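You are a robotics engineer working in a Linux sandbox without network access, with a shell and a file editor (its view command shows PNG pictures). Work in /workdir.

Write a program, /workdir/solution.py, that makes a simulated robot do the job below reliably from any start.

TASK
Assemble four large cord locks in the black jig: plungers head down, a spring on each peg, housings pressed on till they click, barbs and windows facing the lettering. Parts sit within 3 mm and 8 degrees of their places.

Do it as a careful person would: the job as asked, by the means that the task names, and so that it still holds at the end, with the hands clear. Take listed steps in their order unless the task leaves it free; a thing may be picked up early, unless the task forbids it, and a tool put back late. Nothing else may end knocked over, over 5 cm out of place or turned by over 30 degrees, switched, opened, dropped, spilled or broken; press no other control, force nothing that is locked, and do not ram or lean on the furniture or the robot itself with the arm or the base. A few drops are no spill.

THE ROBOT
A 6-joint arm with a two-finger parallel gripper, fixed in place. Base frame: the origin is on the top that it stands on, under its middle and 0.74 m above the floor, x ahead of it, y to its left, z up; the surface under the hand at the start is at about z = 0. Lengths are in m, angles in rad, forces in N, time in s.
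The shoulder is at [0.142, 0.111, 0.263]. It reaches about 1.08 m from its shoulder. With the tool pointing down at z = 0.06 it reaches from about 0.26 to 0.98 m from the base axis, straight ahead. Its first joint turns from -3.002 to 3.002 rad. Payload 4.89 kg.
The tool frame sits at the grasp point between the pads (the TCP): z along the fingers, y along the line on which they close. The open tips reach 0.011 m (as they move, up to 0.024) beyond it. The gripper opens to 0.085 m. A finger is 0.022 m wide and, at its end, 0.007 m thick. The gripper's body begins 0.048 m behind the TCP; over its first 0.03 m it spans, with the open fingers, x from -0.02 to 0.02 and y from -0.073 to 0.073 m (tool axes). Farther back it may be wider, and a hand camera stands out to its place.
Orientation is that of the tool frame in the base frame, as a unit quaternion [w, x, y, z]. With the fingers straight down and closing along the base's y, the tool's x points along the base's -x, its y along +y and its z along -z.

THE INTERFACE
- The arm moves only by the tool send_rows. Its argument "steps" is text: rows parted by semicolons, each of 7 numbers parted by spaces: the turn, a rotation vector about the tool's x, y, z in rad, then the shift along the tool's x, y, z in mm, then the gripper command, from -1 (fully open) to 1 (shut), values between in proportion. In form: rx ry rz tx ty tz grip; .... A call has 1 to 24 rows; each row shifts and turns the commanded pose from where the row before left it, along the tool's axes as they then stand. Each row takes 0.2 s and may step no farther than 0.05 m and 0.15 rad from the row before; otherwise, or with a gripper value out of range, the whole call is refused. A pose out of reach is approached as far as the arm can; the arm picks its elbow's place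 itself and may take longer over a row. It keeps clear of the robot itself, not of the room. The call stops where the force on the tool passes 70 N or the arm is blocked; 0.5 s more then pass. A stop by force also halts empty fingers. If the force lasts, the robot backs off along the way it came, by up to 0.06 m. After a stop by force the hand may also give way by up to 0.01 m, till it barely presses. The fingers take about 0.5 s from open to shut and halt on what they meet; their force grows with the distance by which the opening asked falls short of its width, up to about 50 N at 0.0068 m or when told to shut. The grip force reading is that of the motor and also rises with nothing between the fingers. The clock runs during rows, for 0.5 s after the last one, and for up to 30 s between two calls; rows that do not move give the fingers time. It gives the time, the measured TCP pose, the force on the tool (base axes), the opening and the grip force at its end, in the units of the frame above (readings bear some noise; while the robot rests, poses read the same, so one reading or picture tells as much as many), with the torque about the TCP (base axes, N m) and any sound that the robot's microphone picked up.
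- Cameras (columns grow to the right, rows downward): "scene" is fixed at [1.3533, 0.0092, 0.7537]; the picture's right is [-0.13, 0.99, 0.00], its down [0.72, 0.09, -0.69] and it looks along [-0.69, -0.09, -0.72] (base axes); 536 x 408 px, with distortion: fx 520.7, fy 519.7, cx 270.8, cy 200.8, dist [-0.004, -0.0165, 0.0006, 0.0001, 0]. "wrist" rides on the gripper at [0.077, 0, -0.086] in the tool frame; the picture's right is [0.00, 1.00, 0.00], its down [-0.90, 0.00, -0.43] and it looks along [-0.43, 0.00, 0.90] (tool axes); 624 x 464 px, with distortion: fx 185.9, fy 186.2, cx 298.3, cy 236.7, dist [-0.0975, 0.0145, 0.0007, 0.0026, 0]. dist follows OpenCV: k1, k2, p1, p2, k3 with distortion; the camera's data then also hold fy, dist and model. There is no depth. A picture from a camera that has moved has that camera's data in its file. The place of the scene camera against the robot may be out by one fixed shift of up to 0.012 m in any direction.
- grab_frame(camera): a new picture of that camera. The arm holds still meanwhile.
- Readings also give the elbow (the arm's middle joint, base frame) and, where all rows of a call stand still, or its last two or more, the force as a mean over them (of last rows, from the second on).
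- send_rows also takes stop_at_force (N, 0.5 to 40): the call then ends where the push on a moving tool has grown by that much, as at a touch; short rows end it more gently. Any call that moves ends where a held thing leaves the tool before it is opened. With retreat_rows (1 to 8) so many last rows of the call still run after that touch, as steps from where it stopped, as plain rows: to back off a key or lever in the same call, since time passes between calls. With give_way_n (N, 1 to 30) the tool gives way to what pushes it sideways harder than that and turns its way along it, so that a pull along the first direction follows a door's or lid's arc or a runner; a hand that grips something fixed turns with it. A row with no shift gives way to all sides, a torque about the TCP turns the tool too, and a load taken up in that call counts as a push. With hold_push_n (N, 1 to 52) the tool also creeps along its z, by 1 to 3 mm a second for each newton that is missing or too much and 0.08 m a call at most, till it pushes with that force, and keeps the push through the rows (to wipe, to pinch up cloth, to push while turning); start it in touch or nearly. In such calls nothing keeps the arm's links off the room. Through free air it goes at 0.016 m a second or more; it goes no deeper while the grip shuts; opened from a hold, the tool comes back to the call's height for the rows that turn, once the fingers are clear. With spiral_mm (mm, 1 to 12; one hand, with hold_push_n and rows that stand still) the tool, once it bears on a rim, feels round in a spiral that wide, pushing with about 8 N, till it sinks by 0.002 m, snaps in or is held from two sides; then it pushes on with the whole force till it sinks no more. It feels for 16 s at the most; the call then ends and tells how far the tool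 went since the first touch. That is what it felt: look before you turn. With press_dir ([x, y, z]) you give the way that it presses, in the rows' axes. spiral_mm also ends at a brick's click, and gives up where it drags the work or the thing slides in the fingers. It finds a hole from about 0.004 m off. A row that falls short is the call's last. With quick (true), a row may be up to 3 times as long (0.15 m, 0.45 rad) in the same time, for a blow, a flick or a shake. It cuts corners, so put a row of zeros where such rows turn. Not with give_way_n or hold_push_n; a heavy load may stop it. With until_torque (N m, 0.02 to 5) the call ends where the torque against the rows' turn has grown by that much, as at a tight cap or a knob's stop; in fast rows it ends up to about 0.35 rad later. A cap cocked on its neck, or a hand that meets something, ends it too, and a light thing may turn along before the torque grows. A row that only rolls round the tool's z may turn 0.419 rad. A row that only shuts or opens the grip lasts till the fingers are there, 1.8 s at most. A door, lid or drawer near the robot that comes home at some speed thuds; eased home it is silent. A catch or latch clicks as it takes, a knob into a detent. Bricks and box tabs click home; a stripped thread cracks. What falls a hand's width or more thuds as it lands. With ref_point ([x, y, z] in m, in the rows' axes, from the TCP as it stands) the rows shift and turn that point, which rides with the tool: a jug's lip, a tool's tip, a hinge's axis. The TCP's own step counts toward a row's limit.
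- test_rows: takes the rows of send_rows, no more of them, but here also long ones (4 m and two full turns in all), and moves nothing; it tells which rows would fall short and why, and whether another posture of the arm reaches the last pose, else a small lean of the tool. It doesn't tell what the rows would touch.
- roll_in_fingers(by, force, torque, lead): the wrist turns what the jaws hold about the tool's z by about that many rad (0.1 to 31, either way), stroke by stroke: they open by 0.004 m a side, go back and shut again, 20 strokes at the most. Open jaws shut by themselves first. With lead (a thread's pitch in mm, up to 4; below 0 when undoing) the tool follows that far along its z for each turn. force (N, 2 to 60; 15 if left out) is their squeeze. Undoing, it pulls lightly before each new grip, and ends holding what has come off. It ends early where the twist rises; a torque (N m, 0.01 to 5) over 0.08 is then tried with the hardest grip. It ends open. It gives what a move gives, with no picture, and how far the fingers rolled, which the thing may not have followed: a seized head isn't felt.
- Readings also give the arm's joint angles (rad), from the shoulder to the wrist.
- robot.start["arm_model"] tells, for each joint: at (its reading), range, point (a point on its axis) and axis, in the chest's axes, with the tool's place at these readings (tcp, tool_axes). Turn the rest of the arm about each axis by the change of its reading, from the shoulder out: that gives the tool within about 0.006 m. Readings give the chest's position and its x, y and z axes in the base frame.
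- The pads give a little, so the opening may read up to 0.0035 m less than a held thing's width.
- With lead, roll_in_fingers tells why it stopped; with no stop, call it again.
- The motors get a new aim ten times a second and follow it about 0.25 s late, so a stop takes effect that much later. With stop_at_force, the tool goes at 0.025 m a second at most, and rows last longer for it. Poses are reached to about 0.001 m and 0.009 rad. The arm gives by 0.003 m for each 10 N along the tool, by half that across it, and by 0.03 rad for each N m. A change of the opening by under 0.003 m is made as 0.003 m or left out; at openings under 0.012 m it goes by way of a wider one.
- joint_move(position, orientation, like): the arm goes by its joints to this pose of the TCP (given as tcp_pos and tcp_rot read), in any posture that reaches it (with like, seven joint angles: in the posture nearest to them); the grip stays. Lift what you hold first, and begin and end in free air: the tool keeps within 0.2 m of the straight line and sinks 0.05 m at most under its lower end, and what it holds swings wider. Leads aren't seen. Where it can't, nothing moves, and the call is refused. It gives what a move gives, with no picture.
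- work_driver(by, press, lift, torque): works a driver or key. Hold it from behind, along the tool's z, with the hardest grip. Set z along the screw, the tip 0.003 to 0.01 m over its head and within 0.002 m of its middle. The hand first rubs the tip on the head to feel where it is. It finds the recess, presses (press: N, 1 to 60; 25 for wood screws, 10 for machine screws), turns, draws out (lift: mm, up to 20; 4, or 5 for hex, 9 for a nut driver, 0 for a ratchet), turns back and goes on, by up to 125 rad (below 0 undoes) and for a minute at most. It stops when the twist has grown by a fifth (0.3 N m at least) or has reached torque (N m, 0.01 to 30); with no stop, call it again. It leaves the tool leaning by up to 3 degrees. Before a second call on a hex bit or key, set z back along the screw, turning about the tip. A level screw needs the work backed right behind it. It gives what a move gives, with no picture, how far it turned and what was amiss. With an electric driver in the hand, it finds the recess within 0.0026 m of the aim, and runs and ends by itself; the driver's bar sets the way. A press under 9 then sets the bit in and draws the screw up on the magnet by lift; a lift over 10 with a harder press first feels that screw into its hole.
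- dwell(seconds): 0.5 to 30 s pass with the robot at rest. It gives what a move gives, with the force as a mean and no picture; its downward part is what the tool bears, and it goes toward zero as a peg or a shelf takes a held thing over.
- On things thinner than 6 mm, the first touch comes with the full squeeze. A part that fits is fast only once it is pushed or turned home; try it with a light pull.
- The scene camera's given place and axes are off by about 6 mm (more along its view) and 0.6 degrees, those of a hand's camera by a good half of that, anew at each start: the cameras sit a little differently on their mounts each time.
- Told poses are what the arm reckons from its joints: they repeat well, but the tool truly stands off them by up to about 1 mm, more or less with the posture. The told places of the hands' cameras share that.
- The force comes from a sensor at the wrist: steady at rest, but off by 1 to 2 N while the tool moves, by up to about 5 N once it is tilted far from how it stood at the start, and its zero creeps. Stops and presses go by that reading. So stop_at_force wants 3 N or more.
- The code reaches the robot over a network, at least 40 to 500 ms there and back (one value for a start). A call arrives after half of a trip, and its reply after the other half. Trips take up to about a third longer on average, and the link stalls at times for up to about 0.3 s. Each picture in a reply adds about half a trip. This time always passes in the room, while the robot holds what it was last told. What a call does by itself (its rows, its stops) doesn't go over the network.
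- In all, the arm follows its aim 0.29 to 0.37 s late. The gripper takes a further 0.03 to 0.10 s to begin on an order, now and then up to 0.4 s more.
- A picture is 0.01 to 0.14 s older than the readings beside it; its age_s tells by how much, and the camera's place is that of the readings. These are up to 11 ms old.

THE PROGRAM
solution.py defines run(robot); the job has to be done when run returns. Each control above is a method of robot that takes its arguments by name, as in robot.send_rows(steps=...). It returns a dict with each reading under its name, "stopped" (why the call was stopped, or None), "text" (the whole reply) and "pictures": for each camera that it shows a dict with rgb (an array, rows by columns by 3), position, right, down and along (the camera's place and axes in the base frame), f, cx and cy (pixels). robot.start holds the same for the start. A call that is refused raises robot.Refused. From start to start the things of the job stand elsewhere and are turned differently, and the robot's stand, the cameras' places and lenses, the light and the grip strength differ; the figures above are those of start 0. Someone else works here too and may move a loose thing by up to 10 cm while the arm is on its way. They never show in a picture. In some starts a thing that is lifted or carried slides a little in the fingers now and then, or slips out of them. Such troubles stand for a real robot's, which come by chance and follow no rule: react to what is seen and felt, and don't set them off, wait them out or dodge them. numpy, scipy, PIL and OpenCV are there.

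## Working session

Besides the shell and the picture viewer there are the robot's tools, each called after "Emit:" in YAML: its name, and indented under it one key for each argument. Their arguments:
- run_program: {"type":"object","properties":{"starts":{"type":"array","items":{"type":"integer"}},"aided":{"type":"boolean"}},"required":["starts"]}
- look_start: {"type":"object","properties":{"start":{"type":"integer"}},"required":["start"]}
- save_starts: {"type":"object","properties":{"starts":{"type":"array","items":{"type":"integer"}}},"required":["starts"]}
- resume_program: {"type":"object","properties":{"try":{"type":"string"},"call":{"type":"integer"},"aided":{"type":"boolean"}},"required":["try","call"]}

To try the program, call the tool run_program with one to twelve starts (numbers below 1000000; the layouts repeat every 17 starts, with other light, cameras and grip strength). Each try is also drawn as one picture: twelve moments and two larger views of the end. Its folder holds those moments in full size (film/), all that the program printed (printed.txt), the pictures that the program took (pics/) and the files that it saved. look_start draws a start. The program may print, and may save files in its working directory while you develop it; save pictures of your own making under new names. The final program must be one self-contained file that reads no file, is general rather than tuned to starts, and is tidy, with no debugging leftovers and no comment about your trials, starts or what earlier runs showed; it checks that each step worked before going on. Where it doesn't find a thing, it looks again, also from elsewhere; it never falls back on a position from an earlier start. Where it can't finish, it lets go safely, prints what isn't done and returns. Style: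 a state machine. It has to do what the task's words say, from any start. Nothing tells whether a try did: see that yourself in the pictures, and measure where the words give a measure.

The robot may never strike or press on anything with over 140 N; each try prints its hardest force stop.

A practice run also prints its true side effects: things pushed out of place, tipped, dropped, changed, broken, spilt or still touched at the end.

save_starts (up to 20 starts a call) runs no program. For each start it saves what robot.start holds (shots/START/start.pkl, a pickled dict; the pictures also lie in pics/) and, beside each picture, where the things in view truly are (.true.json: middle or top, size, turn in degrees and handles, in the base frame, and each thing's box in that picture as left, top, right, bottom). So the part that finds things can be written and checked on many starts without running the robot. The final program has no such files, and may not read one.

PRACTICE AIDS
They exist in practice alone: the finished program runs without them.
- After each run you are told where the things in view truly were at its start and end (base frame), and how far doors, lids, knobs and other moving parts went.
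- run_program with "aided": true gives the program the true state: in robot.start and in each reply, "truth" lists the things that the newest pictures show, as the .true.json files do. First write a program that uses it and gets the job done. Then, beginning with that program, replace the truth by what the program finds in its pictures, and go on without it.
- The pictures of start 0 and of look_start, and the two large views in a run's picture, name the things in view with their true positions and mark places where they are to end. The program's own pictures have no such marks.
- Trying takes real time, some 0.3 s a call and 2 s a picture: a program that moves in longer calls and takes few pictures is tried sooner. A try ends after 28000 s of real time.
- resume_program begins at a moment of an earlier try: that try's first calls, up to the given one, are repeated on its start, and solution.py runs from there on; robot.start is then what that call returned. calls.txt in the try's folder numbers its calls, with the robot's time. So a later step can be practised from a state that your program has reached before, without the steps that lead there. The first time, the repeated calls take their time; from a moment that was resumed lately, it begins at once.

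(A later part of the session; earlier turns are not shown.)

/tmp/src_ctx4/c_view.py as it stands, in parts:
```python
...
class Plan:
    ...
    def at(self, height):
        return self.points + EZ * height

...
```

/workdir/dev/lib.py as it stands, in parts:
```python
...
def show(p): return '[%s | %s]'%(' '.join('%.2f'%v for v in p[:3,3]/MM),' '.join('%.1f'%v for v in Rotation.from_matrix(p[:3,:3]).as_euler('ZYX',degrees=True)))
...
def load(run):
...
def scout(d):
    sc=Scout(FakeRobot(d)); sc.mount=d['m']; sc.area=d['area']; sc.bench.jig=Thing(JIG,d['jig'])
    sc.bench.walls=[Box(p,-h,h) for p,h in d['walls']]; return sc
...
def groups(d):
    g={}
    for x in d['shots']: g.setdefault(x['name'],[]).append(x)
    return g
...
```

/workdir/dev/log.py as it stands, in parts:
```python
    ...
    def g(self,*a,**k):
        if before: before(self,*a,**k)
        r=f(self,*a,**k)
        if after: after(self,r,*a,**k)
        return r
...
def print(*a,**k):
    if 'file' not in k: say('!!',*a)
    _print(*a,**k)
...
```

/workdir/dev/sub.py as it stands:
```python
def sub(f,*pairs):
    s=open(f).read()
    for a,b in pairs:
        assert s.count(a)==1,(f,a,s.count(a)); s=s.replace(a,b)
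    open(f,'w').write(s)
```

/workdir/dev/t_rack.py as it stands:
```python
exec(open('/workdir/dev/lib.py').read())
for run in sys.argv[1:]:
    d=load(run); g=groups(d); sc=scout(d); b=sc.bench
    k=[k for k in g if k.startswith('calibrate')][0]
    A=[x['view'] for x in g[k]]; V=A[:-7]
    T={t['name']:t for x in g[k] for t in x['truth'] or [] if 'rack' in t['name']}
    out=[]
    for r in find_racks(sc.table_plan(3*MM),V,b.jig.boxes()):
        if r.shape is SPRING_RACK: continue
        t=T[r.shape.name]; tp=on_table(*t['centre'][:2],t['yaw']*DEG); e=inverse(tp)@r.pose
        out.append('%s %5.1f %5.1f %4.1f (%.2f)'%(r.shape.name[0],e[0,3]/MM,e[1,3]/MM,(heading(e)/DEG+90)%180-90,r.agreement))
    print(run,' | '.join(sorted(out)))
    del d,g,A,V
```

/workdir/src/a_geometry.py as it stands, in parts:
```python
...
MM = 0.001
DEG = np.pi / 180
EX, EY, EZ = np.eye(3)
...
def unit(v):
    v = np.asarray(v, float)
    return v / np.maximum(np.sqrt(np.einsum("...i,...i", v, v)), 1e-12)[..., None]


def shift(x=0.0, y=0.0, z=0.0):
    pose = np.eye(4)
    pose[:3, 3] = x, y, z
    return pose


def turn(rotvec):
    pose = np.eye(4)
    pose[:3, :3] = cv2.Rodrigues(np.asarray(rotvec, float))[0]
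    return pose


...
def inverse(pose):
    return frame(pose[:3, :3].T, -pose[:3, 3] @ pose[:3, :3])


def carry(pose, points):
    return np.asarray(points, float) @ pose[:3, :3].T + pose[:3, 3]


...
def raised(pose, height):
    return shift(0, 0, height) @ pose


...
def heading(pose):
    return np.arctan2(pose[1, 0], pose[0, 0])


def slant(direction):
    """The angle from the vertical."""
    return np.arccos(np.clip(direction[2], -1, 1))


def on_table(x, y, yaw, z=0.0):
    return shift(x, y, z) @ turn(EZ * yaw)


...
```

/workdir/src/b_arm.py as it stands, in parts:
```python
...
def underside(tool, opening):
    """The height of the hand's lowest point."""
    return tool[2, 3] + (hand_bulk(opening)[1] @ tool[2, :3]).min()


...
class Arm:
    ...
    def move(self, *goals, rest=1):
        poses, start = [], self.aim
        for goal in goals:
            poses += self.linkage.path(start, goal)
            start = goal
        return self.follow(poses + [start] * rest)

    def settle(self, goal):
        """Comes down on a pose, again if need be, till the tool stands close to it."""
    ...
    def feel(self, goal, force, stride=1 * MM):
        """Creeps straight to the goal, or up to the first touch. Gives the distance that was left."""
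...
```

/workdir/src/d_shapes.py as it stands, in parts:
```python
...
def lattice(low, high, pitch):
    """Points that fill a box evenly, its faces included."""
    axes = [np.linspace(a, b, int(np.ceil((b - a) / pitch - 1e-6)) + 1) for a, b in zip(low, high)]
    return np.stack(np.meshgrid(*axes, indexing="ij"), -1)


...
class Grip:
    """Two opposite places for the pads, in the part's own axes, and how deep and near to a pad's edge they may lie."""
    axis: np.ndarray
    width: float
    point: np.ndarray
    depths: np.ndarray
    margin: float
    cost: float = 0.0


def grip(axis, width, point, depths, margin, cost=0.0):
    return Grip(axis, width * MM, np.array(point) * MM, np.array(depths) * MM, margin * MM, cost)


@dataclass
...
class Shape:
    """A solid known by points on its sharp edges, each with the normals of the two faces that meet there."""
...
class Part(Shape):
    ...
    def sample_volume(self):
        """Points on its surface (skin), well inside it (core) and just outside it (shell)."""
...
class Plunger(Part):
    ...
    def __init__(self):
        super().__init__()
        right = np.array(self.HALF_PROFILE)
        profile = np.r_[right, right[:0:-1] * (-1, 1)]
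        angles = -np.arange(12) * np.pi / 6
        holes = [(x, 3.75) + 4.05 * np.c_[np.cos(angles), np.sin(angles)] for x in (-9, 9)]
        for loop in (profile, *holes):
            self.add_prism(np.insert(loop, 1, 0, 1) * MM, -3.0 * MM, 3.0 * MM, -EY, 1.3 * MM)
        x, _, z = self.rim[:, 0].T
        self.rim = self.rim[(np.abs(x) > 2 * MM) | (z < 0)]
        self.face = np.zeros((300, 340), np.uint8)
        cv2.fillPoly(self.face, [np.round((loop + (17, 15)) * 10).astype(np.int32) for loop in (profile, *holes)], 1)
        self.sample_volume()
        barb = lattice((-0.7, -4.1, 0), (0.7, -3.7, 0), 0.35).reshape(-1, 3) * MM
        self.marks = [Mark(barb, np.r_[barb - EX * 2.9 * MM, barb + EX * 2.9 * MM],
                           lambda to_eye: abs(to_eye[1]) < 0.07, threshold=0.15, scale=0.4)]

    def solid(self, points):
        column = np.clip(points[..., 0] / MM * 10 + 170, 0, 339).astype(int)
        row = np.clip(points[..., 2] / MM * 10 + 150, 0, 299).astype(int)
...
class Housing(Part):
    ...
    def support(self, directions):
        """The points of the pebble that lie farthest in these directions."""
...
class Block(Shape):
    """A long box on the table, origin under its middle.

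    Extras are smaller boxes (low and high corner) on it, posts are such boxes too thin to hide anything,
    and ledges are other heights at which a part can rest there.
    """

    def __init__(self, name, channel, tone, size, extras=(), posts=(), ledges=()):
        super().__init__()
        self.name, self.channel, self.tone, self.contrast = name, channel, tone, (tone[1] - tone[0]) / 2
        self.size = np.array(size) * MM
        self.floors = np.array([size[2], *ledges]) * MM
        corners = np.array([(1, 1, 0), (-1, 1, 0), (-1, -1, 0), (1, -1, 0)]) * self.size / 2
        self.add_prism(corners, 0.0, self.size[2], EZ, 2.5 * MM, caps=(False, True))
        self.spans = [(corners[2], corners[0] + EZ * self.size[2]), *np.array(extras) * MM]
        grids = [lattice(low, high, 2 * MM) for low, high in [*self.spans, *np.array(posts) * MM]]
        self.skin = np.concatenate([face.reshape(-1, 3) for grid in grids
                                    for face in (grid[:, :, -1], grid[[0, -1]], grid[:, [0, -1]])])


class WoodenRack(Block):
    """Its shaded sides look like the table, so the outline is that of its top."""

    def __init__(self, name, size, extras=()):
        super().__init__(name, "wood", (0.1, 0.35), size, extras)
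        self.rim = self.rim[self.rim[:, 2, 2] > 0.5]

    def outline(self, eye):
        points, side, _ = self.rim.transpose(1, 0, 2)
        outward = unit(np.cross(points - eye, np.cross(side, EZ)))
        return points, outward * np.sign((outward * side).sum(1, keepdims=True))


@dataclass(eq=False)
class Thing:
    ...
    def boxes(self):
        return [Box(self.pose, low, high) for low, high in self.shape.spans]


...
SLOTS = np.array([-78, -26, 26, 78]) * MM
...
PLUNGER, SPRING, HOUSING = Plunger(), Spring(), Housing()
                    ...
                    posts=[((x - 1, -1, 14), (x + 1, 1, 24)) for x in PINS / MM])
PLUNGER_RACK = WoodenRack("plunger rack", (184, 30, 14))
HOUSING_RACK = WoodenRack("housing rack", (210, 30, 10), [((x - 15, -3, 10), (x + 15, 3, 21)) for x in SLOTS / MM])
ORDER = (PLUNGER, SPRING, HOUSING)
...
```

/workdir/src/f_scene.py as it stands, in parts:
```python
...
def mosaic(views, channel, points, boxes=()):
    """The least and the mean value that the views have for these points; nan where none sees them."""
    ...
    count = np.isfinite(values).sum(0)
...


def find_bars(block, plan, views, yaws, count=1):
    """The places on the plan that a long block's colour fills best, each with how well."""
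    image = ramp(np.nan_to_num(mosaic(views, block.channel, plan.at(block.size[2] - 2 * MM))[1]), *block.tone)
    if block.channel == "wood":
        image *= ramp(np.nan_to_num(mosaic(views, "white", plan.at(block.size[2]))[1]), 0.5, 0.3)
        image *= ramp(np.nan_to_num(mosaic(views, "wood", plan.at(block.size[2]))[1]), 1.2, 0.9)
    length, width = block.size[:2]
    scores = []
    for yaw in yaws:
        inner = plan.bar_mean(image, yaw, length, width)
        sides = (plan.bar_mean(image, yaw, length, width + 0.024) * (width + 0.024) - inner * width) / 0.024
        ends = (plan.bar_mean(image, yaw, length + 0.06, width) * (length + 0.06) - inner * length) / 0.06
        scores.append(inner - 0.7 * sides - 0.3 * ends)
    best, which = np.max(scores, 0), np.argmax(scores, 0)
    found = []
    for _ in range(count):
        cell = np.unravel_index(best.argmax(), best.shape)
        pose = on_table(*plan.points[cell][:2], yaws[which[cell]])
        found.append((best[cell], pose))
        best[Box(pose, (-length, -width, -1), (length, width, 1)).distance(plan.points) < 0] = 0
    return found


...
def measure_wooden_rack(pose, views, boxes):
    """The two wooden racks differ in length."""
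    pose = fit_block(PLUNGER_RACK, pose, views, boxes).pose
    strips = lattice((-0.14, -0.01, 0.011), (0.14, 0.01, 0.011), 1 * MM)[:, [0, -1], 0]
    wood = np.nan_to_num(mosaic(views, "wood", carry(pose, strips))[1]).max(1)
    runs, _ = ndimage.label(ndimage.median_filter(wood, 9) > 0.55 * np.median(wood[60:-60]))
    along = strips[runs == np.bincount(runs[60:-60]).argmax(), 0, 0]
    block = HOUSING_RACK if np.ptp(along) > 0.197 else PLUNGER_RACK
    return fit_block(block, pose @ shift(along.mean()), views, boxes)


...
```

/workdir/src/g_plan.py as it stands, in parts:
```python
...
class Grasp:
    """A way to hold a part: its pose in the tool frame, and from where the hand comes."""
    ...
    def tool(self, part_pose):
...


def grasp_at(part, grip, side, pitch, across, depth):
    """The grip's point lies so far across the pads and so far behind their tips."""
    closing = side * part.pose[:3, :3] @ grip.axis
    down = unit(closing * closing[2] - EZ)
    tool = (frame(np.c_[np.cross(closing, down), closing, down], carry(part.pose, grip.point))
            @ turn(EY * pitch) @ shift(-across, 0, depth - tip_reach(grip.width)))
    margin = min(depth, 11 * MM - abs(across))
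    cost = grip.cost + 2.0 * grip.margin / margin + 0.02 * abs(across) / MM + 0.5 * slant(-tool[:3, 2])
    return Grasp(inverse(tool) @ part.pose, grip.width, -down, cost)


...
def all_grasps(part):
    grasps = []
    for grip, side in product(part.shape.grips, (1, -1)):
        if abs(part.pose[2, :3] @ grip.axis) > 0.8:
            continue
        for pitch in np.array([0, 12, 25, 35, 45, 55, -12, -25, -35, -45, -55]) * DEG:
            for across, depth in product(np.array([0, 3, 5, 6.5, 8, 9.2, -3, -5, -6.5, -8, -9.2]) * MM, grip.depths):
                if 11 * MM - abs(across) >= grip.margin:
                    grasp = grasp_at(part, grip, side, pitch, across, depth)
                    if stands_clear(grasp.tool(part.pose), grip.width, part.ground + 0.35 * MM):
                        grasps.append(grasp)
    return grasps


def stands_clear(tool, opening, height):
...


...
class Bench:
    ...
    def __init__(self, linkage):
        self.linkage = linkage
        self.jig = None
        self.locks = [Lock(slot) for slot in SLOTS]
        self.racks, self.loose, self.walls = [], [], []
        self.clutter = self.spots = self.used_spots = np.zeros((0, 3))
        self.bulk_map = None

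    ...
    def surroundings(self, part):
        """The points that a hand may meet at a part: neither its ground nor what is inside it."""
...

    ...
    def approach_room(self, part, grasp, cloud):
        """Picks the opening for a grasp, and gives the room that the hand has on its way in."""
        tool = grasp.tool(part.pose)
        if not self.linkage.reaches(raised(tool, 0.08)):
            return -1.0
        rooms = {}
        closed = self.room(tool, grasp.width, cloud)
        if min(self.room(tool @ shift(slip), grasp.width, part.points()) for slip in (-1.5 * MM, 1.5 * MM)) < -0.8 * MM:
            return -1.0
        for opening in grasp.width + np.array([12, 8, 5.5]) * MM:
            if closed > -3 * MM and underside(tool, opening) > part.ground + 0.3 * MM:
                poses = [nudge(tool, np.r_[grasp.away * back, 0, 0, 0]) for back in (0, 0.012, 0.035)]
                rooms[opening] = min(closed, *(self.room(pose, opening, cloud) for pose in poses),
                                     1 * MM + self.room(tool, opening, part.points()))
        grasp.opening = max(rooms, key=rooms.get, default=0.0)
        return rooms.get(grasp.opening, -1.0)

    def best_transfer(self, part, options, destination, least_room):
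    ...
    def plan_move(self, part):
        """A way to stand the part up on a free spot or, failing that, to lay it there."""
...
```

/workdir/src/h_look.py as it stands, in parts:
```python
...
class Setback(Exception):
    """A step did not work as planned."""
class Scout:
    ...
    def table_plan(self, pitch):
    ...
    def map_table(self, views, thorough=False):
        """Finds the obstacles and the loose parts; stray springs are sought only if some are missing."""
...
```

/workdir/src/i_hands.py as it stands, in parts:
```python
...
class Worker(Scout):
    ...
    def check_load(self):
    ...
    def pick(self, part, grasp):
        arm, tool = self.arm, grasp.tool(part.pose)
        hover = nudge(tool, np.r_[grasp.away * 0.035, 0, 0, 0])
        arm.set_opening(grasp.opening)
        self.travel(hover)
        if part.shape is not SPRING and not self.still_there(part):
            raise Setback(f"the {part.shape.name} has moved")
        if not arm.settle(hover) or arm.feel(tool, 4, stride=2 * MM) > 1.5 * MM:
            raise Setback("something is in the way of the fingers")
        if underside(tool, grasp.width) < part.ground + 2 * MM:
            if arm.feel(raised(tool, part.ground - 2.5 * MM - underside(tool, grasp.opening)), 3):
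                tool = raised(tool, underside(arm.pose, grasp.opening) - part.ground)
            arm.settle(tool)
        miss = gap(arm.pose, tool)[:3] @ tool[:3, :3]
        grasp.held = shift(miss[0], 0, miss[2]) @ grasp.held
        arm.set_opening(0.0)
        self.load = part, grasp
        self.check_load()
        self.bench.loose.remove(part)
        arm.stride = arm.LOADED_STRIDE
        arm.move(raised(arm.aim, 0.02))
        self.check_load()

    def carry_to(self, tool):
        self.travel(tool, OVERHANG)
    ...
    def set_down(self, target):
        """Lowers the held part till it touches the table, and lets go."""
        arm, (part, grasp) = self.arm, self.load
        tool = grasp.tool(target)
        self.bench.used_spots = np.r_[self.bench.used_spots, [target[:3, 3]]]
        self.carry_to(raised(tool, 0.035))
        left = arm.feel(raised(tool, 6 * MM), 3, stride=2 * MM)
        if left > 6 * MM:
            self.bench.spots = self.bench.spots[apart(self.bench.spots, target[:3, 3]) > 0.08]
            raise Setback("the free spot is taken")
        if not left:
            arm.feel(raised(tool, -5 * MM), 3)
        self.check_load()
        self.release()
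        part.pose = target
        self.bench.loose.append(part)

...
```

View /tmp/m.png

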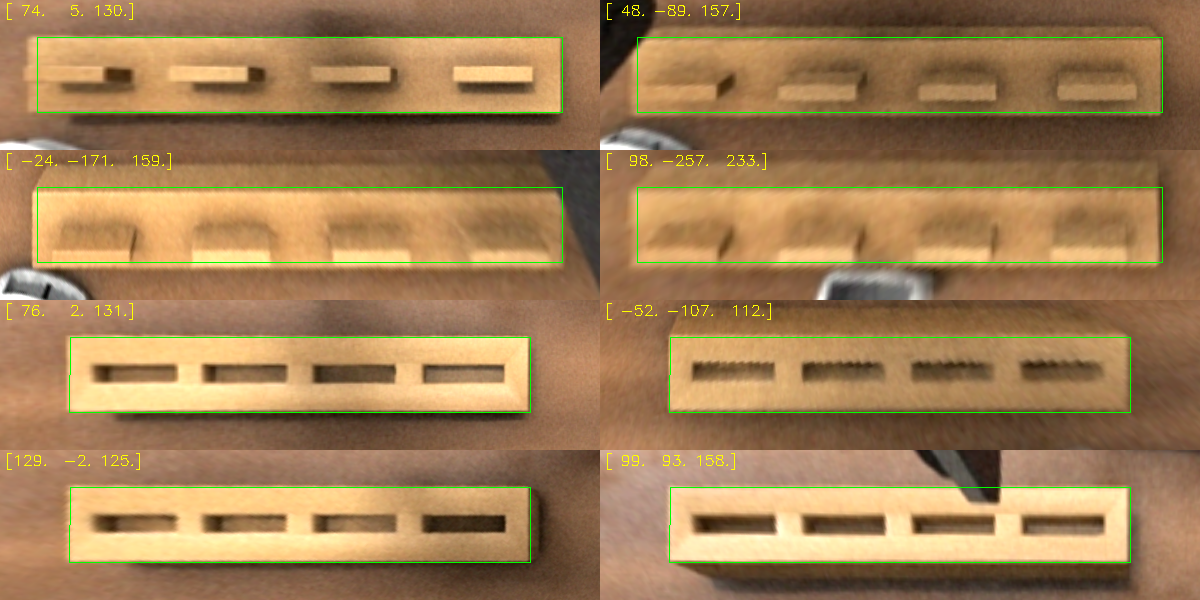

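```bash
cd /workdir; cat > /tmp/t5.py <<'E'
exec(open('/workdir/dev/lib.py').read())
WO=WoodenRack.outline
res={}
for run in sys.argv[1:]:
    d=load(run); g=groups(d); sc=scout(d); b=sc.bench
    k=[k for k in g if k.startswith('calibrate')][0]
    A=[x['view'] for x in g[k]]; V=A[:-7]
    for v in V:
        r_,g_,b_=np.moveaxis(v.rgb/v.table.astype(np.float32),-1,0)
        v._channels['green']=(g_-0.5*b_).astype(np.float32)
    T={t['name']:t for x in g[k] for t in x['truth'] or [] if 'rack' in t['name']}
    plan=sc.table_plan(3*MM); bars=find_bars(PLUNGER_RACK, plan, V, np.arange(0,180,3)*DEG, count=2)
    _fb=fit_block
    for name,ol,ch in (('far wood',Shape.outline,'wood'),('far green',Shape.outline,'green'),('all green',WO,'green'),('all light',WO,'light')):
        WoodenRack.outline=ol
        def fit_block(block,pose,views,boxes=()):
            block.channel=ch; r=_fb(block,pose,views,boxes); block.channel='wood'; return r
        out=[]
        for s,p in bars:
            r=measure_wooden_rack(p,V,b.jig.boxes())
            t=T[r.shape.name]; tp=on_table(*t['centre'][:2],t['yaw']*DEG); e=inverse(tp)@r.pose
            out.append('%s %5.1f %5.1f %4.1f (%.2f)'%(r.shape.name[0],e[0,3]/MM,e[1,3]/MM,(heading(e)/DEG+90)%180-90,r.agreement))
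        res.setdefault(name,[]).append(run[-7:]+' '+' | '.join(sorted(out)))
    fit_block=_fb
    del d,g,A,V
N=list(res)
for a,b_ in (N[:2],N[2:]):
    print(a,' '*55,b_)
    for x,y in zip(res[a],res[b_]): print(x,'  ',y[8:])
E
python /tmp/t5.py 020_start0 021_start9 023_start1 023_start6 023_start13 024_start37 024_start41 024_start43 024_start45 024_start48 024_start49
```

```text
far wood                                                         far green
_start0 h   1.2  -0.4  1.9 (0.42) | p   0.6  -2.6  0.2 (0.70)    h  -0.6   0.3  0.0 (0.84) | p  -0.6  -0.4 -0.0 (0.95)
_start9 h   1.9   3.0  0.1 (0.59) | p   2.0   2.3 -0.2 (0.72)    h  -0.0   0.7 -0.2 (0.86) | p   0.2  -0.1  0.1 (0.91)
_start1 h   1.3  -1.9 -0.1 (0.65) | p   0.4   2.8 -0.2 (0.79)    h  -1.1   0.8  0.1 (0.93) | p  -1.2   0.0 -0.0 (0.95)
_start6 h   1.5  -1.8 -0.3 (0.63) | p   2.0   2.5 -0.1 (0.78)    h  -0.3   0.4 -0.2 (0.80) | p   0.6   0.0 -0.0 (0.96)
start13 h   3.0 -12.7  6.2 (0.29) | p  -2.1   0.4  2.3 (0.59)    h   1.0 -10.7  7.6 (0.21) | p  -0.2   0.5 -0.1 (0.97)
start37 h   1.6   1.0  1.9 (0.44) | p   1.9  -0.2  2.4 (0.54)    h  -0.1   0.4 -0.2 (0.92) | p   0.0  -0.3 -0.0 (0.96)
start41 h   3.2  -1.6 -0.3 (0.50) | p   1.9   3.5 -0.5 (0.75)    h   1.2   1.1 -0.0 (0.93) | p   0.1   0.9 -0.5 (0.93)
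start43 h  -2.3   2.9  0.2 (0.52) | p   9.8  -0.9  2.4 (0.42)    h  -0.3   0.5 -0.1 (0.78) | p  -0.3  -0.9  0.1 (0.91)
start45 h   0.6   1.2  1.9 (0.49) | p   0.6   1.7  0.0 (0.74)    h  -1.4   0.6  0.0 (0.84) | p  -0.9  -0.8  0.0 (0.97)
start48 h   2.7  -2.2 -0.4 (0.52) | p -14.6   0.4 -2.4 (0.45)    h   0.8   0.4 -0.1 (0.87) | p   0.2  -0.3 -0.1 (0.93)
start49 h   1.7   3.2  1.8 (0.37) | p   0.5   4.3 -0.1 (0.54)    h  -0.1   2.2  0.1 (0.77) | p  -0.1   1.8 -0.1 (0.81)
all green                                                         all light
_start0 h  -0.6   0.3  0.0 (0.85) | p  -0.5  -0.4  0.0 (0.93)    h  -0.6   0.3  0.0 (0.87) | p  -0.5  -0.4  0.0 (0.94)
_start9 h  -0.1   0.6 -0.2 (0.75) | p   0.2  -0.1  0.1 (0.86)    h  -0.1   0.6 -0.2 (0.76) | p   0.2  -0.1  0.1 (0.87)
_start1 h  -1.2   0.6  0.1 (0.88) | p  -1.2  -0.1 -0.0 (0.92)    h  -1.2   0.6  0.1 (0.92) | p  -1.2  -0.1 -0.0 (0.94)
_start6 h  -0.3   0.3 -0.2 (0.81) | p   0.6  -0.0 -0.0 (0.92)    h  -0.3   0.2 -0.2 (0.85) | p   0.6  -0.0 -0.0 (0.95)
start13 h   0.1  -9.5  3.6 (0.17) | p  -0.1   0.5 -0.0 (0.73)    h   0.5 -10.9  5.9 (0.18) | p  -0.1   0.5 -0.1 (0.77)
start37 h  -0.2   0.3 -0.1 (0.83) | p   0.1  -0.4  0.0 (0.89)    h  -0.2   0.3 -0.1 (0.83) | p   0.0  -0.4  0.0 (0.93)
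start41 h   1.3   0.9 -0.0 (0.84) | p   0.2   0.9 -0.5 (0.91)    h   1.3   0.8  0.0 (0.87) | p   0.2   0.9 -0.5 (0.92)
start43 h  -0.7   0.5 -0.1 (0.64) | p  -0.2  -0.8  0.1 (0.73)    h  -0.7   0.5 -0.1 (0.67) | p  -0.2  -0.8  0.1 (0.77)
start45 h  -1.3   0.4  0.1 (0.83) | p  -0.9  -0.8  0.0 (0.96)    h  -1.3   0.4  0.1 (0.85) | p  -0.9  -0.8  0.0 (0.97)
start48 h   0.8   0.3 -0.1 (0.86) | p   0.0  -0.3 -0.1 (0.92)    h   0.8   0.4 -0.1 (0.87) | p   0.1  -0.3 -0.1 (0.93)
start49 h  -0.2   2.0  0.0 (0.76) | p  -0.1   2.0  0.0 (0.78)    h  -0.2   2.0  0.1 (0.79) | p  -0.1   2.0  0.0 (0.77)
```

```bash
cd /workdir; cat > /tmp/e1.py <<'E'
exec(open('dev/sub.py').read())
sub('src/d_shapes.py',
('''    Extras are smaller boxes (low and high corner) on it, posts are such boxes too thin to hide anything,
    and ledges are other heights at which a part can rest there.
    """

    def __init__(self, name, channel, tone, size, extras=(), posts=(), ledges=()):
        super().__init__()
        self.name, self.channel, self.tone, self.contrast = name, channel, tone, (tone[1] - tone[0]) / 2
''','''    Its colour is a channel that rises through the tone on it. Extras are smaller boxes (low and high corner) on it,
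    posts are such boxes too thin to hide anything, and ledges are other heights at which a part can rest there.
    """

    def __init__(self, name, colour, tone, size, extras=(), posts=(), ledges=()):
        super().__init__()
        self.name, self.colour, self.tone, self.contrast = name, colour, tone, (tone[1] - tone[0]) / 2
        self.channel = "light" if colour == "wood" else colour
'''),
('''class WoodenRack(Block):
    """Its shaded sides look like the table, so the outline is that of its top."""

    def __init__(self, name, size, extras=()):
        super().__init__(name, "wood", (0.1, 0.35), size, extras)
        self.rim = self.rim[self.rim[:, 2, 2] > 0.5]

    def outline(self, eye):
        points, side, _ = self.rim.transpose(1, 0, 2)
        outward = unit(np.cross(points - eye, np.cross(side, EZ)))
        return points, outward * np.sign((outward * side).sum(1, keepdims=True))


''',''),
('''PLUNGER_RACK = WoodenRack("plunger rack", (184, 30, 14))
HOUSING_RACK = WoodenRack("housing rack", (210, 30, 10), [((x - 15, -3, 10), (x + 15, 3, 21)) for x in SLOTS / MM])''',
'''PLUNGER_RACK = Block("plunger rack", "wood", (0.1, 0.35), (184, 30, 14))
HOUSING_RACK = Block("housing rack", "wood", (0.1, 0.35), (210, 30, 10),
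                     [((x - 15, -3, 10), (x + 15, 3, 21)) for x in SLOTS / MM])'''))
sub('src/f_scene.py',
('mosaic(views, block.channel, plan.at(block.size[2] - 2 * MM))','mosaic(views, block.colour, plan.at(block.size[2] - 2 * MM))'),
('if block.channel == "wood":','if block.colour == "wood":'),
('''    """The two wooden racks differ in length."""
    pose = fit_block(PLUNGER_RACK, pose, views, boxes).pose
    strips = lattice((-0.14, -0.01, 0.011), (0.14, 0.01, 0.011), 1 * MM)[:, [0, -1], 0]
    wood = np.nan_to_num(mosaic(views, "wood", carry(pose, strips))[1]).max(1)
    runs, _ = ndimage.label(ndimage.median_filter(wood, 9) > 0.55 * np.median(wood[60:-60]))
    along = strips[runs == np.bincount(runs[60:-60]).argmax(), 0, 0]
    block = HOUSING_RACK if np.ptp(along) > 0.197 else PLUNGER_RACK
    return fit_block(block, pose @ shift(along.mean()), views, boxes)
''','''    """Whichever of the wooden racks fits best near a rough pose."""
    def best(starts):
        return max((fit_block(block, start, views, boxes) for block, start in starts), key=lambda rack: rack.agreement)

    pose = best((PLUNGER_RACK, pose @ on_table(0, y * MM, yaw * DEG)) for y, yaw in product((-8, 0, 8), (-4, 4))).pose
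    return best(product((PLUNGER_RACK, HOUSING_RACK), [pose @ shift(x * MM) for x in (-24, -12, 0, 12, 24)]))
'''))
E
python /tmp/e1.py; time python dev/t_rack.py 020_start0 021_start9 023_start1 023_start6 023_start13 024_start37 024_start41 024_start43 024_start45 024_start48 024_start49
```

```text
020_start0 h  -0.6   0.3 -0.0 (0.81) | p  -0.6  -0.4 -0.0 (0.84)
021_start9 h  -0.0   0.7 -0.2 (0.83) | p   0.3  -0.1  0.1 (0.83)
023_start1 h  -1.1   0.7  0.1 (0.89) | p  -1.2   0.0 -0.0 (0.85)
023_start6 h  -0.4   0.4 -0.2 (0.79) | p   0.6   0.0 -0.0 (0.87)
023_start13 h  -0.1   1.3 -0.0 (0.87) | p  -0.2   0.6 -0.1 (0.89)
024_start37 h  -0.1   0.3 -0.2 (0.86) | p   0.0  -0.3 -0.0 (0.87)
024_start41 h   1.2   1.1 -0.0 (0.89) | p   0.1   0.9 -0.5 (0.83)
024_start43 h  -0.4   0.5 -0.1 (0.77) | p  -0.3  -0.9  0.1 (0.83)
024_start45 h  -1.4   0.5  0.0 (0.80) | p  -0.9  -0.8  0.0 (0.85)
024_start48 h   0.8   0.4 -0.1 (0.83) | p   0.3  -0.3 -0.1 (0.89)
024_start49 h  -0.1   2.2  0.1 (0.75) | p  -0.1   1.8 -0.1 (0.74)
real	0m44.403s
user	0m43.404s
sys	0m0.980s
```

```bash
cd /workdir; cat > /tmp/e2.py <<'E'
exec(open('dev/sub.py').read())
sub('src/d_shapes.py',
('''    """Two opposite places for the pads, in the part's own axes, and how deep and near to a pad's edge they may lie."""
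''','''    """Two opposite places for the pads, in the part's own axes, and how deep and near to a pad's edge they may lie.

    Where the pads meet a rounded part askew, they touch it by the stagger to either side of the point.
    """
'''),
('''    cost: float = 0.0


def grip(axis, width, point, depths, margin, cost=0.0):
    return Grip(axis, width * MM, np.array(point) * MM, np.array(depths) * MM, margin * MM, cost)
''','''    cost: float
    stagger: np.ndarray


def grip(axis, width, point, depths, margin, cost=0.0, stagger=(0, 0, 0)):
    return Grip(axis, width * MM, np.array(point) * MM, np.array(depths) * MM, margin * MM, cost, np.array(stagger) * MM)
'''),
('''        self.sample_volume()
        z = np.linspace(-7.5, -4, 8) * MM
''','''        self.sample_volume()
        for angle in np.array([18, -18, 36, -36]) * DEG:
            axis = turn(EY * angle)[:3, 0]
            touch = self.support(axis) / MM
            self.grips = self.grips + [grip(axis, 2 * touch @ axis, (0, 0, 0), [4.5, 6], 2.9, 1.0, touch - (touch @ axis) * axis)]
        z = np.linspace(-7.5, -4, 8) * MM
'''))
sub('src/g_plan.py',
('''    """The grip's point lies so far across the pads and so far behind their tips."""
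''','''    """The grip's point lies so far across the pads and so far behind their tips. None if that is too near their edge."""
'''),
('''    margin = min(depth, 11 * MM - abs(across))
    cost = grip.cost + 2.0 * grip.margin / margin + 0.02 * abs(across) / MM + 0.5 * slant(-tool[:3, 2])
    return Grasp(inverse(tool) @ part.pose, grip.width, -down, cost)
''','''    held = inverse(tool) @ part.pose
    stagger = np.abs(held[:3, :3] @ grip.stagger)
    margin = min(depth - stagger[2], 11 * MM - abs(across) - stagger[0])
    if margin < grip.margin:
        return None
    cost = grip.cost + 2.0 * grip.margin / margin + 0.02 * abs(across) / MM + 0.5 * slant(-tool[:3, 2])
    return Grasp(held, grip.width, -down, cost)
'''),
('''                if 11 * MM - abs(across) >= grip.margin:
                    grasp = grasp_at(part, grip, side, pitch, across, depth)
                    if stands_clear(grasp.tool(part.pose), grip.width, part.ground + 0.35 * MM):
                        grasps.append(grasp)
''','''                grasp = grasp_at(part, grip, side, pitch, across, depth)
                if grasp and stands_clear(grasp.tool(part.pose), grip.width, part.ground + 0.35 * MM):
                    grasps.append(grasp)
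'''),
('''        self.racks, self.loose, self.walls = [], [], []
''','''        self.racks, self.loose, self.walls, self.failed_picks = [], [], [], []
'''),
('''        """Picks the opening for a grasp, and gives the room that the hand has on its way in."""
''','''        """Picks the opening for a grasp, and gives the room that the hand has on its way in; less where it has failed."""
'''),
('''        return rooms.get(grasp.opening, -1.0)
''','''        failures = sum(np.linalg.norm((tool - failed)[:3, 3]) < 7 * MM
                       and np.abs((tool * failed)[:3, 1:3].sum(0)).min() > np.cos(14 * DEG) for failed in self.failed_picks)
        return rooms.get(grasp.opening, -1.0) - 2.5 * MM * failures
'''))
sub('src/i_hands.py',
('''        if not arm.settle(hover) or''','''        self.bench.failed_picks.append(tool)
        if not arm.settle(hover) or'''),
('''        arm.move(raised(arm.aim, 0.02))
        self.check_load()
''','''        arm.move(raised(arm.aim, 0.02))
        self.check_load()
        self.bench.failed_picks.pop()
'''),
('''        left = arm.feel(raised(tool, 6 * MM), 3, stride=2 * MM)
        if left''','''        left = arm.feel(raised(tool, 6 * MM), 3, stride=2 * MM)
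        self.check_load()
        if left'''))
E
python /tmp/e2.py; cat > /tmp/t3.py <<'E'
exec(open('/workdir/dev/lib.py').read())
d=load('024_start48'); g=groups(d); sc=scout(d); b=sc.bench
V=[x['view'] for x in g['survey495']]
sc.map_table(V)
print([(round(g.width/MM,1),g.stagger/MM) for g in HOUSING.grips])
H=Thing(HOUSING,on_table(.5736,-.2846,-147.7*DEG,.0071)@turn(EX*np.pi/2))
b.loose=[]
for i in range(8):
    t0=time.time(); pl=b.plan_move(H)
    if not pl: print('none'); break
    gr=pl[0]; t=gr.tool(H.pose); print(show(t),'w %.1f o %.1f room %.1f'%(gr.width/MM,gr.opening/MM,b.approach_room(H,gr,b.surroundings(H))/MM),show(pl[1]),'%.1fs'%(time.time()-t0)); b.failed_picks.append(t)
E
python /tmp/t3.py; grep -n -B4 -A6 "feel left .* under [23]\.[0-9]" runs/024_start37/log.txt | cut -c1-170 | head -50
```

```text
[(13.7, array([0., 0., 0.])), (43.2, array([0., 0., 0.])), (27.8, array([0., 0., 0.])), (np.float64(42.6), array([0.54, 0.  , 1.66])), (np.float64(42.6), array([ 0.54,  0.  , -1.66])), (np.float64(40.4), array([3.03, 0.  , 4.17])), (np.float64(40.4), array([ 3.03,  0.  , -4.17]))]
[573.60 -284.60 23.30 | -93.7 0.0 180.0] w 40.4 o 45.9 room 2.8 [512.00 -279.00 7.10 | 140.0 0.0 90.0] 4.4s
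[574.83 -289.45 24.61 | -75.7 0.0 180.0] w 42.6 o 48.1 room 3.2 [512.00 -279.00 7.10 | 140.0 0.0 90.0] 5.3s
[573.60 -284.60 23.30 | -93.7 0.0 180.0] w 40.4 o 45.9 room 0.3 [512.00 -279.00 7.10 | 140.0 0.0 90.0] 6.3s
[574.83 -289.45 24.61 | -75.7 0.0 180.0] w 42.6 o 48.1 room 0.7 [512.00 -279.00 7.10 | 140.0 0.0 90.0] 6.4s
[577.74 -291.15 24.04 | -57.7 45.0 180.0] w 43.2 o 48.7 room -0.8 [512.00 -174.00 7.10 | 20.0 0.0 90.0] 6.6s
[573.55 -285.34 25.04 | -93.7 12.0 -180.0] w 40.4 o 52.4 room -0.7 [512.00 -279.00 7.10 | 100.0 0.0 90.0] 6.0s
[567.61 -279.63 24.08 | 140.3 45.0 180.0] w 42.6 o 48.1 room -0.9 [512.00 -300.00 7.10 | 160.0 0.0 90.0] 5.9s
none
84- 363  729 insp housing [499.8 -198.1 7.1 | 121.1 0.0 90.0] 0.88 lead 1.2 gr 0 true [ 499 -198    7] y121 t90 d[-0.8  0.1 -0.1]
85- 363  729 == stand_up 0 housing
86- 363  729 pick w43.2 o55.2 tilt 55 camz 0.82 held [-6.5 0.0 17.5 | 90.0 0.0 -145.0] under 0.8
87- 366  739    there True 0.91 [-0.19  0.06  0.01]
88: 368  746    feel left 1.1 under 3.0 xy [ 0.75 -0.1 ] F [ 0.9 -0.5  1.6] 
89: 369  748    feel left 4.9 under 2.2 xy [0.45 0.1 ] F [ 0.8 -0.7  2.2] 
90- 377  759    lifted w 43.2 [499.7 -198.0 29.4 | 121.1 -0.1 89.9] true [ 499 -198   27] y121 t90 d[-0.7 -0.  -2.4]
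91- 379  767    STOP stopped in row 7: the held thing left the tool; the commanded pose is now the measured one [] w 0.0 None
92- 379  767 !! stand_up: stopped on the way
93- 379  767 == recover 0 housing
94- 384  774 == survey 0 housing
95- 387  779 NEW large lock housing [0.527, -0.309, 0.007] -3.0 90
```

```bash
cd /workdir; for r in runs/02[34]_*; do awk -v r=$r '/pick w/{p=$4" "$5" "$7" "$9" "$NF; f=""; on=1} on&&/feel left/{f=f" "$5"/"$7} on&&/lifted|!!/{ if (f!="") print substr(r,10), p, "::", f, "::", $3, $NF; on=0}' $r/log.txt; done | sort -k2,5 | cut -c1-110 | awk '{k=$2" "$3" "$4" "$5" "$6; $2=$3=$4=$5=$6=""; a[k]=a[k] "\n    " $0} END{for(k in a) print k, a[k]}' | tr -s ' ' | grep -v "start48.*!!" | head -70
```

```text
w43.2 o55.2 35 -0.57 0.8 
 start43 :: 3.0/0.5 :: lifted -0.5]
 start45 :: 2.8/0.3 :: lifted -0.3]
 start45 :: 2.9/0.3 :: lifted -0.6]
 start49 :: 2.5/-0.1 :: lifted -0.5]
w43.2 o55.2 55 0.82 0.6 
 start13 :: 3.1/0.6 :: lifted -0.8]
 start6 :: 2.2/-0.2 :: lifted 0.3]
w6.5 o12.0 0 0.00 13.9 
 start49 :: 1.9/15.8 :: !! fingers
w43.2 o55.2 55 0.81 0.4 
 start1 :: 2.7/0.1 :: lifted 0.1]
w43.2 o48.7 45 0.71 0.4 
 start1 :: 2.5/0.1 :: lifted -0.6]
 start13 :: 2.5/0.1 :: lifted 0.1]
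w43.2 o55.2 55 0.82 0.8 
 start1 :: 2.7/0.2 :: lifted ]
 start37 :: 1.1/3.0 4.9/2.2 :: lifted -2.4]
 start37 :: 2.7/0.1 :: lifted -0.5]
 start37 :: 3.0/0.4 :: lifted -0.3]
 start37 :: 3.0/0.4 :: lifted -0.5]
 start37 :: 3.2/0.5 :: lifted -0.9]
 start41 :: 2.3/-0.3 :: lifted -0.2]
 start41 :: 2.5/-0.1 :: lifted -0.3]
 start41 :: 2.6/0.0 :: lifted -0.4]
 start45 :: 3.2/0.6 :: lifted -0.6]
 start45 :: 3.2/0.6 :: lifted -0.6]
 start48 :: 2.8/0.2 :: lifted -0.6]
 start48 :: 2.8/0.3 :: lifted -0.4]
 start49 :: 2.2/-0.4 :: lifted 0.6]
 start49 :: 2.7/0.2 :: lifted -0.2]
 start6 :: 2.6/0.1 :: lifted -0.2]
w43.2 o55.2 55 0.82 0.9 
 start6 :: 2.6/0.0 :: lifted 0.4]
w43.2 o55.2 0 -0.00 0.9 
 start13 :: 2.7/0.1 :: lifted -0.2]
w43.2 o51.2 55 0.82 1.4 
 start48 :: 2.9/0.3 :: lifted -0.9]
w43.2 o51.2 45 -0.71 0.4 
 start37 :: 3.1/0.5 :: lifted -0.4]
w31.6 o43.6 0 -0.00 0.9 
 start6 :: 2.9/0.3 :: lifted -0.3]
w21.1 o33.1 0 -0.00 1.0 
 start6 :: 2.9/0.4 :: lifted -0.7]
w43.2 o55.2 45 0.71 0.4 
 start41 :: 2.2/-0.2 :: lifted -0.2]
 start43 :: 2.7/0.1 :: lifted -0.7]
 start43 :: 3.5/0.9 :: lifted ]
 start6 :: 2.8/0.3 :: lifted -0.5]
w43.2 o55.2 38 0.55 0.6 
 start43 :: 1.8/-0.6 :: lifted -0.1]
w43.2 o55.2 0 0.00 1.1 
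 start37 :: 3.0/0.5 :: lifted -0.3]
 start45 :: 3.1/0.5 :: lifted -0.9]
w43.2 o55.2 45 0.71 0.5 
 start13 :: 2.6/0.1 :: lifted 0.1]
 start6 :: 2.6/0.1 :: lifted -0.8]
w43.2 o55.2 45 0.71 1.0 
 start1 :: 2.7/0.3 :: lifted 0.1]
w43.2 o55.2 0 0.00 0.7 
 start6 :: 2.6/0.1 :: lifted -0.3]
w43.2 o51.2 0 0.00 0.9 
 start6 :: 2.6/0.2 :: lifted -0.3]
w31.6 o43.6 45 0.71 0.5 
 start6 :: 2.5/-0.0 :: lifted 0.1]
w43.2 o55.2 35 -0.57 0.4 
 start13 :: 2.9/0.2 :: lifted 0.5]
w43.2 o48.7 45 -0.71 0.7 
w27.8 o39.8 0 0.00 1.1 
 start37 :: 3.2/0.7 :: lifted -1.4]
```

```bash
cd /workdir; cat > /tmp/e3.py <<'E'
exec(open('dev/sub.py').read())
sub('src/i_hands.py',
('''                tool = raised(tool, underside(arm.pose, grasp.opening) - part.ground)
            arm.settle(tool)
''','''                excess = underside(arm.pose, grasp.opening) - part.ground
                if excess > 1.8 * MM:
                    raise Setback("the fingers do not reach the ground")
                tool = raised(tool, excess)
            arm.settle(tool)
'''))
E
python /tmp/e3.py; cut -c1-200 runs/024_start43/log.txt | grep -v "carried\|lifted\|there True\|feel left\|pick w\|seated\|== fit\|push\|== press" | head -70
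```

```text
   0    0 == find_jig None None
   6    8 == calibrate None None
  40   82 jig [553.3 -293.6 0.0 | -179.9 0.0 0.0] mount [-1.9 0.3 -3.1 | -0.3 -0.6 0.1] [('s', 0.9), ('s', 0.9), ('s', 0.9), ('s', 0.9), ('p', 0.41), ('h', 0.87), ('h', 0.43), ('h', 0.84), ('p', 0.39)
  47  119 insp plunger [384.2 -324.7 11.0 | -167.5 0.0 0.0] 0.81 lead 1.7 gr 0 true [ 383 -326   12] y-168 t0 d[-1.2 -1.3 -0.6]
  80  178 insp plunger [701.4 -357.8 10.7 | 70.4 0.0 0.0] 0.80 lead 2.5 gr 0 true [ 701 -359   12] y70 t0 d[-0.4 -1.2 -0.3]
 113  236 insp plunger [433.6 -84.2 10.7 | -133.2 0.0 0.0] 0.81 lead 1.4 gr 0 true [433 -85  12] y-133 t0 d[-0.6 -0.8 -0.3]
 137  280    STOP None ["out of reach, approached as far as the arm can: row 18 (row 18: the arm would meet the robot's body; short by 0.029 m and 0.07 rad)"] w 85.0 None
 138  280 NEW white cord tip [0.113, -0.314, 0.006] 180.0 90
 138  280 NEW white cord tip [0.072, -0.314, 0.006] -180.0 90
 138  280 NEW red cord tip [0.158, -0.314, 0.006] -180.0 90
 138  280 NEW blue cord tip [0.026, -0.314, 0.006] 180.0 90
 139  282    STOP None ["out of reach, approached as far as the arm can: row 2 (row 2: the arm would meet the robot's body; short by 0.023 m and 0.087 rad)"] w 85.0 None
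 143  299    STOP None ["out of reach, approached as far as the arm can: row 8 (row 8: the arm would meet the robot's body; short by 0.005 m and 0.035 rad)"] w 85.0 None
 144  299 NEW white drawcord [0.093, -0.228, 0.003] None None
 145  300    STOP None ["out of reach, approached as far as the arm can: row 3 (row 3: the arm would meet the robot's body; short by 0.005 m and 0.07 rad)"] w 85.0 None
 147  316    STOP None ["out of reach, approached as far as the arm can: row 2 (row 2: the arm would meet the robot's body; short by 0.011 m and 0.105 rad)"] w 85.0 None
 149  318    STOP None ["out of reach, approached as far as the arm can: row 2 (row 2: the arm would meet the robot's body; short by 0.014 m and 0.105 rad)"] w 85.0 None
 150  318 insp NONE for plunger [65.0 -308.3 2.7 | -88.3 0.0 90.0] 0.41
 151  334    STOP None ["out of reach, approached as far as the arm can: row 2 (row 2: the arm would meet the robot's body; short by 0.011 m and 0.052 rad)"] w 85.0 None
 169  395 insp NONE for plunger [113.6 -309.2 9.3 | 85.9 -11.8 18.8] 0.52
 170  408    STOP None ["out of reach, approached as far as the arm can: row 4 (row 4: the arm would meet the robot's body; short by 0.003 m and 0.035 rad)"] w 85.0 None
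 186  456 insp NONE for plunger [113.9 -273.3 10.8 | 85.1 0.1 0.2] 0.41
 187  469    STOP None ["out of reach, approached as far as the arm can: row 3 (row 3: the arm would meet the robot's body; short by 0.021 m and 0.035 rad)"] w 85.0 None
 200  500 insp NONE for plunger [116.9 -246.8 10.4 | -98.8 3.0 0.7] 0.41
 201  509    STOP None ["out of reach, approached as far as the arm can: row 2 (row 2: the arm would meet the robot's body; short by 0.016 m and 0.017 rad)"] w 85.0 None
 203  510    STOP None ["out of reach, approached as far as the arm can: row 1 (row 1: the arm would meet the robot's body; short by 0.017 m and 0.0 rad)"] w 85.0 None
 208  530    STOP None ["out of reach, approached as far as the arm can: row 9 (row 9: the arm would meet the robot's body; short by 0.006 m and 0.052 rad)"] w 85.0 None
 210  531    STOP None ["out of reach, approached as far as the arm can: row 2 (row 2: the arm would meet the robot's body; short by 0.003 m and 0.052 rad)"] w 85.0 None
 212  546    STOP None ["out of reach, approached as far as the arm can: row 3 (row 3: the arm would meet the robot's body; short by 0.003 m and 0.087 rad)"] w 85.0 None
 214  547    STOP None ["out of reach, approached as far as the arm can: row 2 (row 2: the arm would meet the robot's body; short by 0.006 m and 0.052 rad)"] w 85.0 None
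 215  547 insp NONE for plunger [29.9 -317.7 10.5 | 73.5 -14.7 21.5] 0.41
 216  560    STOP None ["out of reach, approached as far as the arm can: row 1 (row 1: the arm would meet the robot's body; short by 0.024 m and 0.0 rad)"] w 85.0 None
 218  562    STOP None ["out of reach, approached as far as the arm can: row 2 (row 2: the arm would meet the robot's body; short by 0.005 m and 0.07 rad)"] w 85.0 None
 220  563    STOP None ["out of reach, approached as far as the arm can: row 2 (row 2: the arm would meet the robot's body; short by 0.01 m and 0.07 rad)"] w 85.0 None
 222  576    STOP None ["out of reach, approached as far as the arm can: row 1 (row 1: the arm would meet the robot's body; short by 0.008 m and 0.0 rad)"] w 85.0 None
 224  578    STOP None ["out of reach, approached as far as the arm can: row 2 (row 2: the arm would meet the robot's body; short by 0.005 m and 0.07 rad)"] w 85.0 None
 226  595    STOP None ["out of reach, approached as far as the arm can: row 2 (row 2: the arm would meet the robot's body; short by 0.003 m and 0.07 rad)"] w 85.0 None
 228  597    STOP None ["out of reach, approached as far as the arm can: row 2 (row 2: the arm would meet the robot's body; short by 0.006 m and 0.07 rad)"] w 85.0 None
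 229  597 insp NONE for plunger [-6.0 -317.9 14.3 | -120.0 28.3 141.0] 0.46
 230  614    STOP None ["out of reach, approached as far as the arm can: row 2 (row 2: the arm would meet the robot's body; short by 0.007 m and 0.052 rad)"] w 85.0 None
 232  616    STOP None ["out of reach, approached as far as the arm can: row 2 (row 2: the arm would meet the robot's body; short by 0.004 m and 0.07 rad)"] w 85.0 None
 234  617    STOP None ["out of reach, approached as far as the arm can: row 2 (row 2: the arm would meet the robot's body; short by 0.004 m and 0.07 rad)"] w 85.0 None
 236  630    STOP None ["out of reach, approached as far as the arm can: row 2 (row 2: the arm would meet the robot's body; short by 0.002 m and 0.105 rad)"] w 85.0 None
 238  632    STOP None ["out of reach, approached as far as the arm can: row 2 (row 2: the arm would meet the robot's body; short by 0.004 m and 0.07 rad)"] w 85.0 None
 240  648    STOP None ["out of reach, approached as far as the arm can: row 1 (row 1: the arm would meet the robot's body; short by 0.008 m and 0.0 rad)"] w 85.0 None
 242  650    STOP None ["out of reach, approached as far as the arm can: row 2 (row 2: the arm would meet the robot's body; short by 0.005 m and 0.07 rad)"] w 85.0 None
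 243  650 insp plunger [-48.2 -308.2 16.7 | -15.6 -48.1 105.8] 0.63 lead 0.1 gr 0 true [ 527 -295   28] y180 t0 d[575.3  14.8  11.5]
 243  650 == clear 3 plunger
 244  670    STOP None ["out of reach, approached as far as the arm can: row 2 (row 2: the arm would meet the robot's body; short by 0.006 m and 0.07 rad)"] w 85.0 None
 246  672    STOP None ["out of reach, approached as far as the arm can: row 2 (row 2: the arm would meet the robot's body; short by 0.004 m and 0.07 rad)"] w 85.0 None
 250  690    STOP None ["out of reach, approached as far as the arm can: row 4 (row 4: the arm would meet the robot's body; short by 0.008 m and 0.052 rad)"] w 85.0 None
 252  691    STOP None ["out of reach, approached as far as the arm can: row 2 (row 2: the arm would meet the robot's body; short by 0.026 m and 0.087 rad)"] w 85.0 None
 254  705    STOP None ["out of reach, approached as far as the arm can: row 2 (row 2: the arm would meet the robot's body; short by 0.029 m and 0.07 rad)"] w 85.0 None
 256  706    STOP None ["out of reach, approached as far as the arm can: row 2 (row 2: the arm would meet the robot's body; short by 0.027 m and 0.087 rad)"] w 85.0 None
 257  706 insp NONE for plunger [-14.9 -306.3 5.4 | 98.6 14.3 55.4] 0.48
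 258  718    STOP None ["out of reach, approached as far as the arm can: row 1 (row 1: the arm would meet the robot's body; short by 0.019 m and 0.0 rad)"] w 85.0 None
 260  719    STOP None ["out of reach, approached as far as the arm can: row 2 (row 2: the arm would meet the robot's body; short by 0.015 m and 0.122 rad)"] w 85.0 None
 261  719 insp plunger [-90.3 -302.0 16.5 | 2.4 -50.0 95.5] 0.60 lead 0.0 gr 0 true [ 527 -295   28] y180 t0 d[617.1   8.6  11.6]
 261  719 == clear 3 plunger
 262  729    STOP None ["out of reach, approached as far as the arm can: row 2 (row 2: the arm would meet the robot's body; short by 0.026 m and 0.035 rad)"] w 85.0 None
 264  730    STOP None ["out of reach, approached as far as the arm can: row 2 (row 2: the arm would meet the robot's body; short by 0.022 m and 0.035 rad)"] w 85.0 None
 266  732    STOP None ["out of reach, approached as far as the arm can: row 2 (row 2: the arm would meet the robot's body; short by 0.017 m and 0.105 rad)"] w 85.0 None
 268  743    STOP None ["out of reach, approached as far as the arm can: row 2 (row 2: the arm would meet the robot's body; short by 0.009 m and 0.07 rad)"] w 85.0 None
 270  744    STOP None ["out of reach, approached as far as the arm can: row 2 (row 2: the arm would meet the robot's body; short by 0.022 m and 0.035 rad)"] w 85.0 None
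 271  744 insp plunger [-52.0 -300.0 13.5 | 76.5 -23.6 -142.6] 0.55 lead 0.1 gr 0 true [ 527 -295   28] y180 t0 d[579.8   4.3  15.7]
 272  756    STOP None ["out of reach, approached as far as the arm can: row 2 (row 2: the arm would meet the robot's body; short by 0.018 m and 0.017 rad)"] w 85.0 None
 274  757    STOP None ["out of reach, approached as far as the arm can: row 2 (row 2: the arm would meet the robot's body; short by 0.025 m and 0.07 rad)"] w 85.0 None
 278  769    STOP None ["out of reach, approached as far as the arm can: row 5 (row 5: the arm would meet the robot's body; short by 0.01 m and 0.052 rad)"] w 85.0 None
 280  770    STOP None ["out of reach, approached as far as the arm can: row 2 (row 2: the arm would meet the robot's body; short by 0.026 m and 0.07 rad)"] w 85.0 None
 282  781    STOP None ["out of reach, approached as far as the arm can: row 2 (row 2: the arm would meet the robot's body; short by 0.024 m and 0.052 rad)"] w 85.0 None
```

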